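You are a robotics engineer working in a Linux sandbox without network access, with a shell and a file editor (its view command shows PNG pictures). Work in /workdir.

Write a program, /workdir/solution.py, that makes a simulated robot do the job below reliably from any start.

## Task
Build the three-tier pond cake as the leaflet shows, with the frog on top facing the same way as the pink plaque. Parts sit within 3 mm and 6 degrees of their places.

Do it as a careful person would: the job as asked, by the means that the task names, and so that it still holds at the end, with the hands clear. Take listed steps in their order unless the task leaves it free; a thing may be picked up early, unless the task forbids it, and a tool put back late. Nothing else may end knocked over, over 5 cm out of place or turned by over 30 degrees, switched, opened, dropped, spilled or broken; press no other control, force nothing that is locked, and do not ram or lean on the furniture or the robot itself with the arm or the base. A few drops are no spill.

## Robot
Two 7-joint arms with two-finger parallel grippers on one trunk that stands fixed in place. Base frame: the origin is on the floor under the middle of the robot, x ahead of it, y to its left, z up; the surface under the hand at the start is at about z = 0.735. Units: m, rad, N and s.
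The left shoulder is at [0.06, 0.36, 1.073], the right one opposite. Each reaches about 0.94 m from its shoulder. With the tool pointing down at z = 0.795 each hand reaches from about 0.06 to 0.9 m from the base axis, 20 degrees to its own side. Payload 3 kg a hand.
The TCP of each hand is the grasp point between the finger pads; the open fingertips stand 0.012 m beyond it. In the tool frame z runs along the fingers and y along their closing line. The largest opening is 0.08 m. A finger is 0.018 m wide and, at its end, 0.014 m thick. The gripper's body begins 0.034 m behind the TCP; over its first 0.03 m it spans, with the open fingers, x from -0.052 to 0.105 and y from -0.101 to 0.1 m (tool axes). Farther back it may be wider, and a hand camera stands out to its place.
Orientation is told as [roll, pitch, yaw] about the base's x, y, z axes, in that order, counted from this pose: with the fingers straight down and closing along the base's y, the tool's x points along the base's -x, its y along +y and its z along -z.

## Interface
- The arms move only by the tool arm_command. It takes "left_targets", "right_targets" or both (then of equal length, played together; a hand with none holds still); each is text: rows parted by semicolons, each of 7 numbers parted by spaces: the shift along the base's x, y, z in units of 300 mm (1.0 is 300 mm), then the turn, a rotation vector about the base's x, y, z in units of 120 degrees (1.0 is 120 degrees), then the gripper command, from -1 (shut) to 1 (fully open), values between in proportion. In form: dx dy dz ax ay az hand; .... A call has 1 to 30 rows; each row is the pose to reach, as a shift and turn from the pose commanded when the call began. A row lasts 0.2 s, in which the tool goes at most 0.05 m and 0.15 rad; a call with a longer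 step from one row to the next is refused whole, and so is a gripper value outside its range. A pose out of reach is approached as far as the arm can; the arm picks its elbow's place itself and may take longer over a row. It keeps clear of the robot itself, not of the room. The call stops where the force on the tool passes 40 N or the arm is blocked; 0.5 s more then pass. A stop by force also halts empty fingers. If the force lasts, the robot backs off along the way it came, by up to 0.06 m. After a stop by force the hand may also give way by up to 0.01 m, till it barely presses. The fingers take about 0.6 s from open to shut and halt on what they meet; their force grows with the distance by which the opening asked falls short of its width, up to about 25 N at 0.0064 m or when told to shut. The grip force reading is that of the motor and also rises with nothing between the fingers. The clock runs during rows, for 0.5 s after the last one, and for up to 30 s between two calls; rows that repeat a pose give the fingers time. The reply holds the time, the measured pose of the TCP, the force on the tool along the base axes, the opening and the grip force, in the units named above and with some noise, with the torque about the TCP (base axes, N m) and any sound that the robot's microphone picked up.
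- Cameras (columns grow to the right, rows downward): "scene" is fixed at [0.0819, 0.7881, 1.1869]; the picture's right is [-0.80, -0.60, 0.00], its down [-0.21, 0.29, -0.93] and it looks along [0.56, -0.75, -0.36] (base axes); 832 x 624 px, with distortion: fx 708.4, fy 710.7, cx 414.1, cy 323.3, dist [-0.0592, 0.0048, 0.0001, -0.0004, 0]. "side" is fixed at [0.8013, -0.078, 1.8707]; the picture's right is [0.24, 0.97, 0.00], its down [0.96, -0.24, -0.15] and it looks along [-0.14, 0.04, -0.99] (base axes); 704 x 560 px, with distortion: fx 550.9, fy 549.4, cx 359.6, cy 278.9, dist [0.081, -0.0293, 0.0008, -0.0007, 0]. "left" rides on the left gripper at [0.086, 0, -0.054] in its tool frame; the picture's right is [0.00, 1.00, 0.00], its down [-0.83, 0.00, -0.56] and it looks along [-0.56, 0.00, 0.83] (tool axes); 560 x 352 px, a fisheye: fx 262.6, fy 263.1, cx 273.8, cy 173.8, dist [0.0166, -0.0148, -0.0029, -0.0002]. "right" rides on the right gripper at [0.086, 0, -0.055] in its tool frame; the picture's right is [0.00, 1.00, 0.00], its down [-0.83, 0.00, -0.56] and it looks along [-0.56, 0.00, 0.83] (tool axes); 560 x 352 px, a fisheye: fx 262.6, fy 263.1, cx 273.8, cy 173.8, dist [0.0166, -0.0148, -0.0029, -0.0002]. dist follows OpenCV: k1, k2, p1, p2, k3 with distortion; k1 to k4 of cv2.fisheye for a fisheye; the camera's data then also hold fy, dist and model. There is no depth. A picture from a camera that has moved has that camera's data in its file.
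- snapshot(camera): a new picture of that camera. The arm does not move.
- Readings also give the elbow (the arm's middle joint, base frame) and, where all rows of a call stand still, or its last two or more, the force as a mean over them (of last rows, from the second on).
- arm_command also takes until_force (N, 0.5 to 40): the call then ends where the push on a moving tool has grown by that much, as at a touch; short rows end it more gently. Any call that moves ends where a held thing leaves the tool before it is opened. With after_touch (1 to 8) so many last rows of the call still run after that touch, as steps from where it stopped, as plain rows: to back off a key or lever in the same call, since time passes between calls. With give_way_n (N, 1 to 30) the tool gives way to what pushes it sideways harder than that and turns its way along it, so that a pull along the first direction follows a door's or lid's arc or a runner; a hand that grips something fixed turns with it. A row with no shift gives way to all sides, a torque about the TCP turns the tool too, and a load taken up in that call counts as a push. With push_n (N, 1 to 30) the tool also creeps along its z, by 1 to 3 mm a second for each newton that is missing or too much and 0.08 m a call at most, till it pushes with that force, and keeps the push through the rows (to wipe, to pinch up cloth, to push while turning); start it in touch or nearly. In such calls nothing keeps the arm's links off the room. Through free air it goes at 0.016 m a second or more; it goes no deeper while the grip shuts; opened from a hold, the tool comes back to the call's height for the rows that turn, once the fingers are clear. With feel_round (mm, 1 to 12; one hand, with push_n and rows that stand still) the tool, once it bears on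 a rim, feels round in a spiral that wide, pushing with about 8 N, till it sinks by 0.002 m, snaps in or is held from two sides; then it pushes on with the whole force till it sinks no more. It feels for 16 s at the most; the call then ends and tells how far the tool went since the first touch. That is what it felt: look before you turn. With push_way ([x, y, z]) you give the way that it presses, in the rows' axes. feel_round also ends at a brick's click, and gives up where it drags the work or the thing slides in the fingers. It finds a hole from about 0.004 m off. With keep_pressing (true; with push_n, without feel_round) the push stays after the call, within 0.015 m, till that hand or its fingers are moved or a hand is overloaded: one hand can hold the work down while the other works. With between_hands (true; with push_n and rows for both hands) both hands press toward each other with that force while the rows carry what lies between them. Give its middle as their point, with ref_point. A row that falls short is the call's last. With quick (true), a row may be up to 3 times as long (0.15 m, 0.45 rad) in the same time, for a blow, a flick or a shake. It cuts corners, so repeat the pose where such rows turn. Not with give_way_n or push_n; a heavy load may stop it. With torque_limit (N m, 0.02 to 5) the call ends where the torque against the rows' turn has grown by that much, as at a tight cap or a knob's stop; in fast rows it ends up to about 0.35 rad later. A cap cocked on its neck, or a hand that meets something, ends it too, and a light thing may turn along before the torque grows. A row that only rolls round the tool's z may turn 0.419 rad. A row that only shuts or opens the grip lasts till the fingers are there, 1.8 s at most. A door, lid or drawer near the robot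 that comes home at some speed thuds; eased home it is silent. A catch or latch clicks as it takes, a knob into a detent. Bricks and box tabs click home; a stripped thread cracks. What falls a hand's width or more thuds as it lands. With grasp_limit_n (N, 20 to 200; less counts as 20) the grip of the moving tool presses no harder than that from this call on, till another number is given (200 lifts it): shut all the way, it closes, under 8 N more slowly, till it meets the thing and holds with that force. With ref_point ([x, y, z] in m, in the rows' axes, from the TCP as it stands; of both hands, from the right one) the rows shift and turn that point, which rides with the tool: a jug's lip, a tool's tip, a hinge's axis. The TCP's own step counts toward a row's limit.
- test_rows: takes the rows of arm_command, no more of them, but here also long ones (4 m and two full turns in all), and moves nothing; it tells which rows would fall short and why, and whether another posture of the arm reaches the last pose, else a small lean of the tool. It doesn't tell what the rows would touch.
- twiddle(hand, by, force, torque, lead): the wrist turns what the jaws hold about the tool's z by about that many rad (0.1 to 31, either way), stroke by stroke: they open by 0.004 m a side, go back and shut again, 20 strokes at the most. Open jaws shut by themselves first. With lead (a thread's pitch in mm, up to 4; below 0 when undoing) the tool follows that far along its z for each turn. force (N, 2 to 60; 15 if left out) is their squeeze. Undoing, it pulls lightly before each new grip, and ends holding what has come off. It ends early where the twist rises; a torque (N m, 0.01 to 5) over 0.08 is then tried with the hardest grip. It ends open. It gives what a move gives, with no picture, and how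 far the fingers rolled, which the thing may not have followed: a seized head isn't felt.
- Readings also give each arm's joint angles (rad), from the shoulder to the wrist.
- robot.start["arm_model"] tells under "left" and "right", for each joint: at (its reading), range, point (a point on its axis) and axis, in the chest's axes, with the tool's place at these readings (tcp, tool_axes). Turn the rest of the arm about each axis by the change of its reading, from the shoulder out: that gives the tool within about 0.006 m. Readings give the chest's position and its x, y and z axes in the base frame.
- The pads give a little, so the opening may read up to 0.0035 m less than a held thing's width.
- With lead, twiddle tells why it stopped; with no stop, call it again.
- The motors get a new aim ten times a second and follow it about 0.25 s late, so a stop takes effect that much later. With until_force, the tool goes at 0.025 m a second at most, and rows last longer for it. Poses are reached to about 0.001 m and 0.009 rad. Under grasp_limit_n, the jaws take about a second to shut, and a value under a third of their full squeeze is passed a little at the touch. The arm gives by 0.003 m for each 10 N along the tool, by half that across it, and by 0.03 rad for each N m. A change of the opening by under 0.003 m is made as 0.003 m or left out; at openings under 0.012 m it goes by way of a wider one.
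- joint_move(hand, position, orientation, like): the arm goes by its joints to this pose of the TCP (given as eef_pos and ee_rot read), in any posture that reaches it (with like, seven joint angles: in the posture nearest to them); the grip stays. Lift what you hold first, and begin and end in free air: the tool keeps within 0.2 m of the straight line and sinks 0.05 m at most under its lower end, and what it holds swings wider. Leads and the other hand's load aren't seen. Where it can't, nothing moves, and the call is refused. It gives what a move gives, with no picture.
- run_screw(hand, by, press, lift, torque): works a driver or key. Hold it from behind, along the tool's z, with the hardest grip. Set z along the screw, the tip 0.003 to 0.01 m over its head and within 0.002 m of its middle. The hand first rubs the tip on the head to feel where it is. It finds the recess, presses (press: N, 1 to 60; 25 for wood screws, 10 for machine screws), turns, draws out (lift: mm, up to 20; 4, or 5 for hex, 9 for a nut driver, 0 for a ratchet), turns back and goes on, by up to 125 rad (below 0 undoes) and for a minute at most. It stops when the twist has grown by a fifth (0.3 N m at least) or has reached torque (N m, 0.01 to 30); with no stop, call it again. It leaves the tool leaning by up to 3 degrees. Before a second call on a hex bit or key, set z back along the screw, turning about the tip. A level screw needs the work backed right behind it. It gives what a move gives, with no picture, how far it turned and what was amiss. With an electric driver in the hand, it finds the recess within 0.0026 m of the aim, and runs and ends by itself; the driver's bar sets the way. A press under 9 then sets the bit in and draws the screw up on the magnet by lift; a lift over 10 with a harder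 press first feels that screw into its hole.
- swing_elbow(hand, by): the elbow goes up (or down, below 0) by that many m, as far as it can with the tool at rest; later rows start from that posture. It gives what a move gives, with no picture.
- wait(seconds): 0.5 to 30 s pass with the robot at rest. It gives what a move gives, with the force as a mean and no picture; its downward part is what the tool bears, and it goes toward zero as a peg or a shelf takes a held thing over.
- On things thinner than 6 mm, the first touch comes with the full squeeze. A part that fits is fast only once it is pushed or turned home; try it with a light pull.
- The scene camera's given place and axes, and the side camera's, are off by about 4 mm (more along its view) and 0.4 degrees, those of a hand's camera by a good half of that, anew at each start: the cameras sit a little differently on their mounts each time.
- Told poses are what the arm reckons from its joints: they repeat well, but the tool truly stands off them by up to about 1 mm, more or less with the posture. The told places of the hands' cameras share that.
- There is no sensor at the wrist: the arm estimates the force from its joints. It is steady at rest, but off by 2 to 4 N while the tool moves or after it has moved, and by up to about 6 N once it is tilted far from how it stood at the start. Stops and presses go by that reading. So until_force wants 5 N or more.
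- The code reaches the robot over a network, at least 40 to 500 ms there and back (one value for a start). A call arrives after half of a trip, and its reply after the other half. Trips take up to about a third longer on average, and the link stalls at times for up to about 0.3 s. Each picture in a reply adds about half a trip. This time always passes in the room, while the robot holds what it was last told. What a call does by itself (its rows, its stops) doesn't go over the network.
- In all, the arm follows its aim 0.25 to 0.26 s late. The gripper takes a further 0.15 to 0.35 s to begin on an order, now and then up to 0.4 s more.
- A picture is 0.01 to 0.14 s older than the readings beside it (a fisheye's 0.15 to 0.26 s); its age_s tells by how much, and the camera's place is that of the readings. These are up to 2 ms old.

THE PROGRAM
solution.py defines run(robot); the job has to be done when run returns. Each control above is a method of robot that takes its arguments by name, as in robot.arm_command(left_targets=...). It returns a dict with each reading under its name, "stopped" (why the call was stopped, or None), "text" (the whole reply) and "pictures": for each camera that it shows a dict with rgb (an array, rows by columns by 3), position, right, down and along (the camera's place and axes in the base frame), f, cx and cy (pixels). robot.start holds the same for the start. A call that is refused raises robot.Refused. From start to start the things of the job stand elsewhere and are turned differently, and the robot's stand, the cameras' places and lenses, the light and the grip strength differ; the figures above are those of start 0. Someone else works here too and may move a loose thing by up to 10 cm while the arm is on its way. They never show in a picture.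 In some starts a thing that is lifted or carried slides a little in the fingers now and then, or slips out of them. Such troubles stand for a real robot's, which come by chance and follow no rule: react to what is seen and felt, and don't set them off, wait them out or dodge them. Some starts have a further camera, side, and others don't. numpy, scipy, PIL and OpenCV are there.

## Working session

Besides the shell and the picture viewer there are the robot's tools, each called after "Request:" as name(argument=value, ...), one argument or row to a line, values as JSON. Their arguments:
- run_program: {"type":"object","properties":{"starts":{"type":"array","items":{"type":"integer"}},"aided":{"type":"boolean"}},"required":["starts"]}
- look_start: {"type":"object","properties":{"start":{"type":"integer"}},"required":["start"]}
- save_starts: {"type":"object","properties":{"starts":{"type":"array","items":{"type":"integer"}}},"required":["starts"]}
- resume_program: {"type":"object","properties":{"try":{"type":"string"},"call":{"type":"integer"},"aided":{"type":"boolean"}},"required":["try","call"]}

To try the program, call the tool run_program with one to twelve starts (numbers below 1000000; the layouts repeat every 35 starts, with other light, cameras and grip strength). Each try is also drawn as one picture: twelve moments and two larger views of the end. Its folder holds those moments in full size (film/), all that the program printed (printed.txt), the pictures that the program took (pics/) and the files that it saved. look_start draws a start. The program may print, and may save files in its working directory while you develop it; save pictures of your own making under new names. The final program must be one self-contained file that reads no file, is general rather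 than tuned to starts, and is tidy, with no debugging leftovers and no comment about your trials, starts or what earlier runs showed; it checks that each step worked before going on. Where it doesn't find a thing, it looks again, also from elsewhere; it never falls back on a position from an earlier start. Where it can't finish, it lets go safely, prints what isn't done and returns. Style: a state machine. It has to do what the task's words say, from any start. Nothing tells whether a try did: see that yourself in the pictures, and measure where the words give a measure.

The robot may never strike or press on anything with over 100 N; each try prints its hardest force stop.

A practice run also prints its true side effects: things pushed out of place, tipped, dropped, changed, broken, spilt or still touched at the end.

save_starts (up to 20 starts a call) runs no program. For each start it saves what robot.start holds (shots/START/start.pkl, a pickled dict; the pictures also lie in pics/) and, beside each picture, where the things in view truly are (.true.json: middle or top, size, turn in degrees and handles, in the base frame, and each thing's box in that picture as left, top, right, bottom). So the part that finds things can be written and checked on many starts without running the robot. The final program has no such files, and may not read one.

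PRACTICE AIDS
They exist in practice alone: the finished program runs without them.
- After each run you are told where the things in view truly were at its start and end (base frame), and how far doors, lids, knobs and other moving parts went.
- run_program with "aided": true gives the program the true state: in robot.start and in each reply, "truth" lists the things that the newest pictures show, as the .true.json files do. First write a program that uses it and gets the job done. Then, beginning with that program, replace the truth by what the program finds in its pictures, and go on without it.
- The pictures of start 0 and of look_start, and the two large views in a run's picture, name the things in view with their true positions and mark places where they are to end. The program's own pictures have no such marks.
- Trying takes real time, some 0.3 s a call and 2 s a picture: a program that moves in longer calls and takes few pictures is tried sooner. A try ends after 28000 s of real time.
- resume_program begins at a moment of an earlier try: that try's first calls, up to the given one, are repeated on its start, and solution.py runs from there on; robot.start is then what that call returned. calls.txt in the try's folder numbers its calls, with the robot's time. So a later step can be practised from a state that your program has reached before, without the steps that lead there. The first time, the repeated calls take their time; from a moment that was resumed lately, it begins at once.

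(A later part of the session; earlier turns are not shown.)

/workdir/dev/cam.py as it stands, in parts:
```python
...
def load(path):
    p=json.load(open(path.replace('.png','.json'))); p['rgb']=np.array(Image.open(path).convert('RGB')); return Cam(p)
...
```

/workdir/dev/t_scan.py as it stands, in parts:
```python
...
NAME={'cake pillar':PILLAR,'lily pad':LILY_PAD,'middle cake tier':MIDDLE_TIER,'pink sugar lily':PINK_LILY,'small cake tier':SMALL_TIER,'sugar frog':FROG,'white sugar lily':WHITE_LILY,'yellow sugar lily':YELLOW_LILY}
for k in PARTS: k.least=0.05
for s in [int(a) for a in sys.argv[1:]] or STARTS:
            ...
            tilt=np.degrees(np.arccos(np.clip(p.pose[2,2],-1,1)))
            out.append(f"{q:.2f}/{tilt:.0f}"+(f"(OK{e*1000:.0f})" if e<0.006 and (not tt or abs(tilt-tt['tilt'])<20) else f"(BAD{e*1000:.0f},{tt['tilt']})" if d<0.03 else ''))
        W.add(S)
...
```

```bash
cd /workdir/dev; export OPENBLAS_NUM_THREADS=1; python - <<'E'
s=open('t_scan.py').read()
s=s.replace("for k in PARTS: k.least=0.05","for k in PARTS: k.least=0.1\ncv2.setNumThreads(1)")
s=s.replace("""out.append(f"{q:.2f}/{tilt:.0f}"+""","""out.append(f"{q:.2f}/{tilt:.0f}@{np.linalg.norm(near[0].eye-p.middle)*100:.0f}"+""")
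open('t_scan.py','w').write(s)
E
(python t_scan.py 2 26 9 > /tmp/a.txt &  python t_scan.py 12 14 33 > /tmp/b.txt; wait); cat /tmp/a.txt /tmp/b.txt | cut -c1-420
```

```text
2 [(array([ 569.1,   26.2, -177. ]), np.float64(0.69)), (array([ 583. , -263.8,   -0.1]), np.float64(0.73)), (array([ 770.7, -228.8,    2.6]), np.float64(1.1))]
   middle tier  4.6s x x x 0.15/0@25 0.16/0@27 0.11/0@25 x x 0.63/0@26(OK4) 0.11/0@22 0.10/0@25 0.10/0@26 0.16/0@25 0.16/0@25 x 0.16/0@25 0.13/0@26 0.63/0@26(OK4) x x 0.11/0@28 x x 0.16/0@25 x
   small tier  2.4s 0.99/0@31(OK0) 0.99/0@31(OK0) 0.99/0@31(OK0) x 0.99/0@31(OK0) x 0.99/0@31(OK0) x 0.99/0@31(OK0) 0.99/0@31(OK0) x 0.22/180@30 0.41/90@31 x x x x x x x x x x x x
   lily pad  1.5s 0.92/0@27(OK1) 0.20/0@28 0.92/0@27(OK1) 0.92/0@27(OK1) 0.91/0@27(OK1) 0.92/0@27(OK1) 0.57/180@27 0.19/180@28 0.20/0@28 0.20/180@28 0.93/0@27(OK1) 0.92/0@27(OK1) 0.21/180@28 0.12/90@25 0.15/0@28
   frog  2.2s 0.58/0@27(OK2) 0.33/90@27 0.58/0@27(OK2) 0.29/180@26(BAD6,0)
   bulrush  1.1s 0.93/0@22(OK0) 1.20/0@24(OK0) 0.94/0@22(OK0) [none 0] [none 0] 0.93/0@22(OK0) 0.93/0@22(OK0)
   pink lily MISSING 3.7s 0.34/90@25 [noview 4] [noview 4] [noview 22] [noview 22] [noview 22] [noview 23] 0.28/90@24 . x [noview 27] . . [noview 27] . 0.33/90@24 x
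   yellow lily MISSING 2.5s 0.65/0@15(OK2) [noview 1] 0.65/0@15(OK2) 0.65/0@15(OK2) x [noview 25] [noview 27]
   pillar  2.9s 0.22/90@29 0.21/90@30 0.12/90@32 0.22/90@31 0.79/0@29(OK1) 1.08/0@27(OK2) 1.06/0@25(OK1) 0.97/0@28(OK1) 1.06/0@25(OK1) 1.08/0@27(OK2) 0.92/0@29(OK2) 0.22/90@27 x 0.79/0@29(OK1) 0.17/0@28 0.15/90@28 0.16/90@26 0.12/0@27 0.11/180@28 0.13/90@30 0.22/90@29 0.19/180@26 0.17/0@28 0.14/90@32 0.46/90@30
   white lily  8.0s 0.33/0@16(OK3) 0.31/0@17 [noview 4] [noview 8] 0.17/180@20 0.19/180@20 0.18/180@20 0.31/0@17 . 0.25/90@22 0.15/90@15 0.16/0@16(BAD37,0) . x 0.33/0@16(OK3) . 0.17/180@25 [noview 22] 0.18/90@15 . x 0.16/90@14 [none 27] 0.24/90@15 [noview 21]
26 [(array([734. ,  21.2, 179.9]), np.float64(0.66)), (array([ 732.2, -264.6,   -0. ]), np.float64(0.56)), (array([ 886. , -255.3,    0.9]), np.float64(0.74))]
   middle tier  3.4s x x x x x 0.13/0@27 x x x 0.15/0@20 0.16/0@20 x . 0.78/0@28(OK4) 0.23/0@26 0.75/0@29(OK2) x x 0.78/0@28(OK4) 0.11/0@18 x x 0.13/0@28 x 0.78/0@28(OK4)
   small tier  2.5s 0.93/0@25(OK2) x x x 0.93/0@25(OK2) 0.93/0@25(OK2) 0.93/0@25(OK2) 0.93/0@25(OK2) 0.93/0@25(OK2) x 0.29/90@24 x x x x x 0.94/0@25(OK2) x x 0.24/90@24 x x x x x
   lily pad  1.7s 0.95/0@26(OK3) 0.24/180@27 0.95/0@26(OK3) 0.95/0@26(OK3) 0.95/0@26(OK3) 0.95/0@26(OK3) 0.95/0@26(OK3) 0.24/180@27 0.12/0@27 0.24/180@27 0.24/180@27 x 0.11/0@27 x 0.65/0@26(OK3) 0.48/0@27(OK4)
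   frog  2.0s 0.59/0@26(OK2) 0.59/0@26(OK2) 0.41/180@26(BAD7,0) 0.60/0@26(OK2)
   bulrush  1.1s 1.10/0@24(OK0) 0.92/0@22(OK0) 0.94/0@21(OK0) [none 0] [none 0] [none 0] 0.94/0@21(OK0)
   pink lily  6.7s . 0.70/0@15(OK1) 0.50/0@17(OK2) 0.24/0@20 0.50/0@17(OK2) x 0.70/0@15(OK1) . . 0.70/0@15(OK1) [none 25] . 0.13/90@15 0.11/0@17 [none 25] . 0.50/0@15(OK1) 0.15/0@15(OK6)
   yellow lily  4.3s 0.63/0@15(OK2) 0.68/0@13(OK2) 0.64/0@15(OK2) 0.68/0@13(OK2) x 0.68/0@13(OK2) 0.16/90@17(BAD1,0) 0.63/0@15(OK2) 0.69/0@13(OK2)
   pillar  3.3s x 0.29/0@31 0.13/180@26 0.13/90@35 0.89/0@30(OK2) 0.20/90@26 0.16/90@26 x 0.31/90@28(BAD21,90) 0.28/0@31 0.96/0@24(OK1) 0.93/0@23(OK1) 0.96/0@24(OK1) 0.47/90@30(OK1) 0.22/90@27 x 0.15/90@33 x 0.16/180@27 0.13/0@28 0.87/0@32(OK1) 0.15/90@27 x 0.10/90@33 0.32/90@30
   white lily  11.3s 0.37/0@15(OK2) 0.68/180@18(BAD6,180) 0.41/0@14(OK1) 0.76/0@13 0.19/90@25 0.22/90@13 0.12/0@16 0.12/90@16 0.36/90@18 0.68/180@18(BAD6,180) 0.33/90@24 0.14/90@18 0.17/0@19 0.10/90@16 . x x 0.16/0@15(OK2) 0.18/180@22 x x 0.40/0@14(OK1) 0.21/90@15 0.14/90@15 .
9 [(array([684.7, -78.7, 179.9]), np.float64(0.69)), (array([ 682.6, -362.7,   -0.1]), np.float64(0.6)), (array([ 888.4, -306.5,   -7.8]), np.float64(1.13))]
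   middle tier  3.2s x 0.15/0@20 0.11/0@21 x x 0.10/0@23 0.14/0@20 0.11/0@20 x x 0.74/0@26(OK3) 0.12/0@24 0.74/0@26(OK3) 0.11/0@32 0.13/0@23 x x 0.74/0@26(OK3) x x x x x x x
   small tier  2.3s 0.92/0@31(OK3) 0.92/0@31(OK3) 0.91/0@31(OK3) x 0.92/0@31(OK2) x 0.92/0@31(OK3) x 0.92/0@31(OK3) 0.39/180@33 0.40/180@33 0.74/90@30 x x x x x x x x x x x 0.40/180@33 x
   lily pad  1.7s 1.01/180@33(BAD2,0) 0.13/0@26 1.01/180@33(BAD2,0) 0.96/180@34 1.01/180@33 1.01/180@33(BAD2,0) 1.01/180@33(BAD2,0) 0.14/0@26 0.96/180@34 x x 0.69/90@31 x 0.13/0@26 0.14/0@26 0.31/90@30 0.80/90@32
   frog  2.0s 0.56/0@25(OK2) 0.55/0@25(OK2) 0.25/90@26(BAD5,0) 0.30/0@25(BAD7,0)
   bulrush  1.0s 1.15/0@23(OK0) 0.99/0@21(OK0) 1.02/0@21(OK0) [none 0] [none 0] 1.02/0@21(OK0) 0.99/0@21(OK0)
   pink lily  4.8s 0.71/0@12(OK3) 0.64/0@14(OK2) 0.63/90@19 0.64/0@14(OK2) 0.32/90@16 0.17/90@13(BAD10,0) . 0.70/0@12(OK3) 0.25/0@12(OK2) . 0.64/0@14(OK2) 0.64/0@14(OK2) .
   yellow lily  3.2s 0.53/0@16(OK2) 0.67/0@14(OK2) 0.19/90@18(BAD5,0) 0.53/0@16(OK2) [none 24] 0.33/90@16(BAD4,0) 0.53/0@16(OK2) 0.20/0@16(OK5)
   pillar  3.1s 0.19/0@26 0.25/90@28 0.19/180@26 0.16/180@26 1.18/0@25(OK2) 0.97/0@24(OK1) 0.97/0@24(OK1) 0.96/0@27(OK0) 1.04/0@27(OK2) 1.18/0@25(OK2) 0.19/90@25 0.26/90@28 0.97/0@24(OK1) 0.21/90@26 0.98/0@24(OK1) x 0.24/0@26 . 0.24/0@26 0.15/0@26 x x 0.21/90@26 0.33/90@28 x
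   white lily  10.8s 0.46/0@15 0.44/0@14(OK2) 0.41/0@17(OK0) 0.31/0@16(OK2) 0.17/90@17 0.14/180@15 x x 0.19/90@18 0.17/180@14 0.11/90@18 0.11/180@18 0.14/90@16(BAD17,0) x [none 23] 0.22/90@18 0.15/90@16 x 0.10/180@15 x x 0.10/180@19 x x .
12 [(array([585.8, -29.8, 179.9]), np.float64(0.71)), (array([ 583.8, -313.8,   -0.1]), np.float64(0.67)), (array([ 773.5, -245. ,  -11.8]), np.float64(1.18))]
   middle tier  4.0s x 0.11/0@20 x x 0.13/0@25 x 0.12/0@21 0.10/0@22 x 0.59/0@24(OK3) x x 0.87/0@24(OK3) x x x x x 0.13/0@25 x x x x 0.15/0@30 x
   small tier  2.8s 0.82/0@36(OK3) x 0.82/0@36(OK3) x 0.82/0@36(OK3) x 0.82/0@36(OK3) 0.82/0@36(OK3) 0.82/0@36(OK3) 0.82/0@36(OK2) x x x x 0.15/90@34 x x x x x x x x 0.18/90@34 x
   lily pad  1.6s 0.78/0@27(OK2) 0.18/0@27 0.78/0@27(OK2) 0.78/0@27(OK2) 0.78/0@27(OK2) 0.77/0@27(OK2) 0.30/0@27(OK5) x 0.18/0@27 0.78/0@27(OK2) 0.19/0@27 0.18/0@27 0.30/0@27 x 0.16/180@27 x
   frog  2.7s 0.61/0@26(OK1) 0.35/180@26(BAD5,0) 0.33/90@26(BAD6,0) 0.60/0@26(OK1) 0.60/0@26(OK1)
   bulrush  1.2s 1.15/0@23(OK0) 1.04/0@21(OK0) 1.04/0@21(OK0) [none 0] [none 0] 1.04/0@21(OK0) [none 0]
   pink lily MISSING 7.2s . 0.64/0@14(OK2) [noview 4] [noview 22] . x . 0.64/0@14(OK2) . [noview 26] [noview 26] 0.71/0@15(OK3) 0.64/0@14(OK2) . x 0.64/0@14(OK2)
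   yellow lily MISSING 0.2s [noview 1] [noview 1] [noview 26] [noview 24] [noview 26] [noview 25]
   pillar  2.5s 0.15/180@26 0.24/180@28 0.21/180@25 0.16/90@29 1.00/0@25(OK1) 0.95/0@25(OK2) 0.95/0@29(OK0) 0.80/0@29(OK2) 0.19/90@27 0.13/90@28 0.94/0@29(OK0) 0.81/0@29(OK2) 0.20/90@28 0.12/0@28 0.16/90@29 0.20/90@29 0.95/0@25(OK2) 0.16/90@28 0.15/90@29 0.18/90@32(BAD13,0) 0.16/180@25 0.15/180@27 0.16/90@29 . 0.24/180@28
   white lily  7.3s 0.41/0@13(OK2) 0.41/0@16(OK3) . 0.31/0@15(OK2) 0.16/90@17 . . 0.13/90@19 . 0.16/90@15(BAD2,0) . 0.41/0@13(OK2) . . . . 0.41/0@16(OK3) x . . 0.40/90@23 0.18/90@25 0.15/180@19 0.17/90@17 0.14/90@25
14 [(array([636. ,  20.4, 180. ]), np.float64(0.68)), (array([ 635.4, -263.8,   -0.1]), np.float64(0.62)), (array([ 815.5, -258.9,   -0.4]), np.float64(1.16))]
   middle tier  3.7s x x x x 0.13/0@20 x 0.73/0@25(OK4) 0.11/0@28 x x x 0.15/0@25 x 0.13/0@20 x x 0.72/0@25(OK4) 0.12/0@25 x x x x x x 0.15/0@28
   small tier  2.6s x x x [none 22] [none 22] x [none 14] 0.22/90@25 [none 15] [none 26] x x x x [none 16] x x x x x x x x x x
   lily pad  2.0s 0.95/180@33(BAD0,0) x 0.95/0@33(OK1) 0.95/180@33(BAD0,0) 0.71/90@31 0.95/0@33(OK1) 0.95/180@33(BAD0,0) 0.95/180@33 0.14/0@27 x 0.14/0@27 x x 0.46/90@30 0.48/0@28 0.90/90@34 x 0.95/180@33 0.18/0@33
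   frog  2.6s 0.60/0@26(OK3) 0.31/0@26(BAD10,0) 0.47/180@26(BAD4,0) 0.59/0@26(OK2) 0.33/90@33
   bulrush  0.9s 0.96/0@21(OK0) 1.18/0@23(OK0) 0.95/0@21(OK0) [none 0] [none 0]
   pink lily  9.0s 0.71/0@15(OK3) . 0.15/90@15 0.14/90@17 0.13/90@15 0.63/0@14 0.13/90@15 x 0.71/0@15(OK3) 0.71/0@15(OK3) [noview 16] 0.14/90@15 . x 0.12/90@16 x x 0.16/0@14(OK5) 0.23/90@16 x 0.13/90@15 0.13/90@17 x
   yellow lily  3.4s 0.64/0@14(OK2) 0.65/90@16(OK1) [none 30] 0.50/0@14(OK3) 0.75/0@12(OK2) x
   pillar  3.2s 0.23/0@25 0.17/90@30 0.20/180@29 0.14/0@27 1.05/0@24(OK1) 1.18/0@26(OK1) 1.18/0@26(OK1) 1.14/0@24(OK1) 1.05/0@24(OK1) 0.15/90@27 0.90/0@24(OK1) 1.14/0@24(OK1) 0.38/90@28 0.14/0@24 0.31/0@26 0.23/90@32 0.15/90@32 0.90/0@24(OK1) 0.15/90@29 0.25/90@27 0.27/0@25 0.16/180@26 0.21/180@28 0.22/90@29 x
   white lily  10.9s 0.31/0@18 0.36/0@15(OK2) 0.28/0@19(OK3) 0.38/90@17(OK4) 0.21/90@18 0.20/90@14 . 0.36/0@15(OK2) 0.17/90@18 0.37/90@17(OK4) 0.12/90@15 x 0.19/90@16 0.19/90@14 0.25/90@15 0.26/0@19(BAD8,0) 0.23/180@15 0.17/90@17(BAD9,90) x x x x . 0.31/0@18 0.12/90@17
33 [(array([684.5,  20.5, 179.9]), np.float64(0.64)), (array([ 683.3, -264.1,   -0.1]), np.float64(0.65)), (array([ 878.2, -260.2,    8.8]), np.float64(1.1))]
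   middle tier  3.6s x x 0.12/0@20 x 0.13/0@28 0.13/0@28 x x x x x 0.78/0@23(OK2) 0.13/0@28 0.13/0@28 x x x x x x x 0.10/0@27 0.78/0@23(OK2) x x
   small tier  2.0s 0.92/0@31(OK2) x 0.92/0@31(OK2) x 0.92/0@31(OK2) 0.92/0@31(OK2) x 0.92/0@31(OK2) 0.92/0@31(OK2) x x x 0.41/90@31 0.62/90@30 x 0.32/180@32 x x x x x x x 0.43/90@31 x
   lily pad  1.6s 1.04/180@31(BAD1,0) 0.19/0@28 1.04/180@31 1.04/180@31(BAD1,0) 1.04/180@31(BAD1,0) 1.00/0@31(OK1) 1.03/180@31(BAD1,0) 0.57/90@29 0.15/0@27 x 0.14/0@27 0.18/0@31 0.23/90@29 0.15/0@27 0.20/0@28 x
   frog  1.9s 0.52/0@26(OK1) 0.34/90@27 0.44/180@26(BAD7,0) 0.53/0@26(OK1)
   bulrush  1.1s 1.02/0@21(OK0) 0.99/0@22(OK0) 1.15/0@24(OK0) [none 0] 1.02/0@21(OK0) 1.02/0@21(OK0) 0.99/0@22(OK0)
   pink lily  6.3s 0.49/0@18(OK1) 0.63/90@18 0.52/0@17(OK1) 0.36/0@21(OK1) 0.52/0@17(OK1) 0.62/90@18 0.18/90@14 0.29/90@18(BAD13,0) 0.49/0@18(OK1) 0.37/90@18 0.49/0@18(OK1) 0.21/0@17(OK4) 0.17/0@18(BAD6,0) 0.63/90@18 0.52/0@17(OK1)
   yellow lily  2.9s 0.62/0@15(OK1) 0.63/0@15(OK1) 0.27/90@17(BAD3,0) [none 26] 0.26/0@15(OK3) 0.62/0@15(OK1) 0.23/90@16(BAD1,0)
   pillar  3.2s 0.22/0@26 0.16/0@23 0.21/180@26 0.15/90@37 0.75/0@33(OK1) 0.25/90@31(OK1) 0.78/0@32(OK1) 0.20/90@29 0.84/0@32(OK3) 0.86/0@32(OK1) 0.47/180@35 0.50/180@35 0.19/0@26 0.15/180@33 x 0.75/90@33(OK2) 0.26/0@25 x 0.10/0@24 0.12/90@29 0.20/180@28 x 0.12/180@33 x 0.39/90@27
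   white lily  10.3s 0.32/0@17(OK1) 0.39/0@14 0.67/0@14(OK1) 0.55/0@14(OK1) 0.13/0@13 0.19/90@19 0.16/90@13 0.19/90@19 x 0.25/0@18 x 0.11/90@17(BAD25,0) 0.55/0@14(OK1) 0.15/90@18 0.11/90@16 0.23/90@20 . . 0.23/0@14 0.12/90@17 0.30/90@20 0.24/90@19 0.33/0@14(OK2) x 0.10/90@16
```

```bash
cd /workdir; python - <<'E'
import sys; sys.path.insert(0,'dev')
from common import *
import collections
S=collections.defaultdict(set)
for s in range(35):
    for f in glob.glob(f'shots/{s}/pics/*.true.json'):
        d=json.load(open(f)); 
        for t in (d if isinstance(d,list) else d.get('things',d)):
            if isinstance(t,dict): S[t['name']].add((tuple(t.get('size',())),t.get('tilt'),tuple(t.get('foot_top_z',()))))
for k,v in S.items(): print(k,sorted(v,key=str)[:8])
E
cat dev/cam.py | sed -n 1,60p; grep -il "dent" runs/*/*.txt | head; ls runs/008_start2 runs/010_start0; grep -i -A3 frog runs/008_start2/printed.txt runs/009_start2/printed.txt runs/007_start2/printed.txt| cut -c1-220 | head -40
```

```text
large show cake [((0.254, 0.254, 0.072), 0, (0.735, 0.807))]
cake pillar [((0.02, 0.02, 0.061), 0, (0.735, 0.796)), ((0.02, 0.02, 0.061), 90, (0.731, 0.758)), ((0.02, 0.02, 0.061), 90, (0.731, 0.759)), ((0.02, 0.02, 0.061), 90, (0.732, 0.757)), ((0.02, 0.02, 0.061), 90, (0.732, 0.758))]
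middle cake tier [((0.134, 0.134, 0.105), 0, (0.735, 0.84))]
small cake tier [((0.055, 0.055, 0.051), 0, (0.735, 0.786))]
lily pad [((0.053, 0.053, 0.015), 0, (0.735, 0.75))]
sugar frog [((0.032, 0.03, 0.039), 0, (0.735, 0.774))]
white sugar lily [((0.022, 0.022, 0.037), 0, (0.735, 0.772)), ((0.022, 0.022, 0.037), 180, (0.735, 0.772)), ((0.022, 0.022, 0.037), 90, (0.73, 0.761)), ((0.022, 0.022, 0.037), 90, (0.731, 0.761)), ((0.022, 0.022, 0.037), 90, (0.731, 0.762)), ((0.022, 0.022, 0.037), 90, (0.732, 0.759))]
pink sugar lily [((0.027, 0.027, 0.039), 0, (0.735, 0.774)), ((0.027, 0.027, 0.039), 0, (0.741, 0.78)), ((0.027, 0.027, 0.039), 180, (0.735, 0.774))]
yellow sugar lily [((0.027, 0.027, 0.039), 0, (0.735, 0.774)), ((0.027, 0.027, 0.039), 90, (0.73, 0.768)), ((0.027, 0.027, 0.039), 90, (0.731, 0.765))]
import numpy as np, cv2, json, pickle
from PIL import Image
class Cam:
    def __init__(s,p):
        s.p=np.array(p['position'],float)
        R=np.array([p['right'],p['down'],p['along']],float)
        u,_,v=np.linalg.svd(R); s.R=u@v
        s.K=np.array([[p['f'],0,p['cx']],[0,p.get('fy',p['f']),p['cy']],[0,0,1.]])
        s.d=np.array(p.get('dist',[0,0,0,0,0]),float); s.fish=p.get('model')=='fisheye'
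        s.rgb=p.get('rgb')
    def project(s,P):
        P=np.asarray(P,float); sh=P.shape[:-1]; c=(P.reshape(-1,3)-s.p)@s.R.T
        if s.fish:
            r=np.hypot(c[:,0],c[:,1])+1e-12; th=np.arctan2(r,c[:,2]); k=s.d
            td=th*(1+k[0]*th**2+k[1]*th**4+k[2]*th**6+k[3]*th**8)
            x=c[:,0]/r*td; y=c[:,1]/r*td
        else:
            a=c[:,0]/c[:,2]; b=c[:,1]/c[:,2]; r2=a*a+b*b; k=s.d
            g=1+k[0]*r2+k[1]*r2**2+k[4]*r2**3
            x=a*g+2*k[2]*a*b+k[3]*(r2+2*a*a); y=b*g+k[2]*(r2+2*b*b)+2*k[3]*a*b
        return np.stack([x*s.K[0,0]+s.K[0,2],y*s.K[1,1]+s.K[1,2]],-1).reshape(sh+(2,))
    def ray(s,uv):
        uv=np.asarray(uv,float); sh=uv.shape[:-1]; uv=uv.reshape(-1,2)
        if s.fish:
            x=(uv[:,0]-s.K[0,2])/s.K[0,0]; y=(uv[:,1]-s.K[1,2])/s.K[1,1]; td=np.hypot(x,y)+1e-12; th=td.copy(); k=s.d
            for _ in range(12): th=td/(1+k[0]*th**2+k[1]*th**4+k[2]*th**6+k[3]*th**8)
            c=np.stack([x/td*np.sin(th),y/td*np.sin(th),np.cos(th)],-1)
        else:
            n=cv2.undistortPoints(uv.reshape(-1,1,2),s.K,s.d).reshape(-1,2)
            c=np.c_[n,np.ones(len(n))]; c/=np.linalg.norm(c,axis=1)[:,None]
        return (c@s.R).reshape(sh+(3,))
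    def onz(s,uv,z):
        d=s.ray(uv); return s.p+d*((z-s.p[2])/d[...,2])[...,None]
def tri(cams,uvs):
    A=np.zeros((3,3));b=np.zeros(3)
    for c,uv in zip(cams,uvs):
        d=c.ray(uv); M=np.eye(3)-np.outer(d,d); A+=M; b+=M@c.p
    return np.linalg.solve(A,b)
def load(path):
    p=json.load(open(path.replace('.png','.json'))); p['rgb']=np.array(Image.open(path).convert('RGB')); return Cam(p)
def start(s): return pickle.load(open(f'/workdir/shots/{s}/start.pkl','rb'))
def truth(s):
    T={}
    for c in ['scene','side','left','right']:
        try: d=json.load(open(f'/workdir/shots/{s}/pics/000_{c}.true.json'))
        except: continue
        for t in d['things']: T[(t['name'],tuple(t['centre']))]=t
    return list(T.values())
runs/008_start2:
calls.txt
film
film.png
pics
printed.txt
solution.py

runs/010_start0:
calls.txt
film
film.png
log.pkl
pics
printed.txt
solution.py
runs/008_start2/printed.txt:== frog
runs/008_start2/printed.txt-  rel [0 0 0] -> [0.4312, -0.3475, 0.7655] F [0.4, 0.3, -0.4] op 0.0282 17.2 None {'t': 278.5}
runs/008_start2/printed.txt-  rel [0 0 0] -> [0.4312, -0.3474, 0.7655] F [0.5, 0.1, -0.3] op 0.0282 17.2 None {'t': 279.9}
runs/008_start2/printed.txt-  rel [0.   0.   0.03] -> [0.4307, -0.3476, 0.7953] F [-0.3, -0.1, -1.7] op 0.0282 16.4 None {'t': 282.2}
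```

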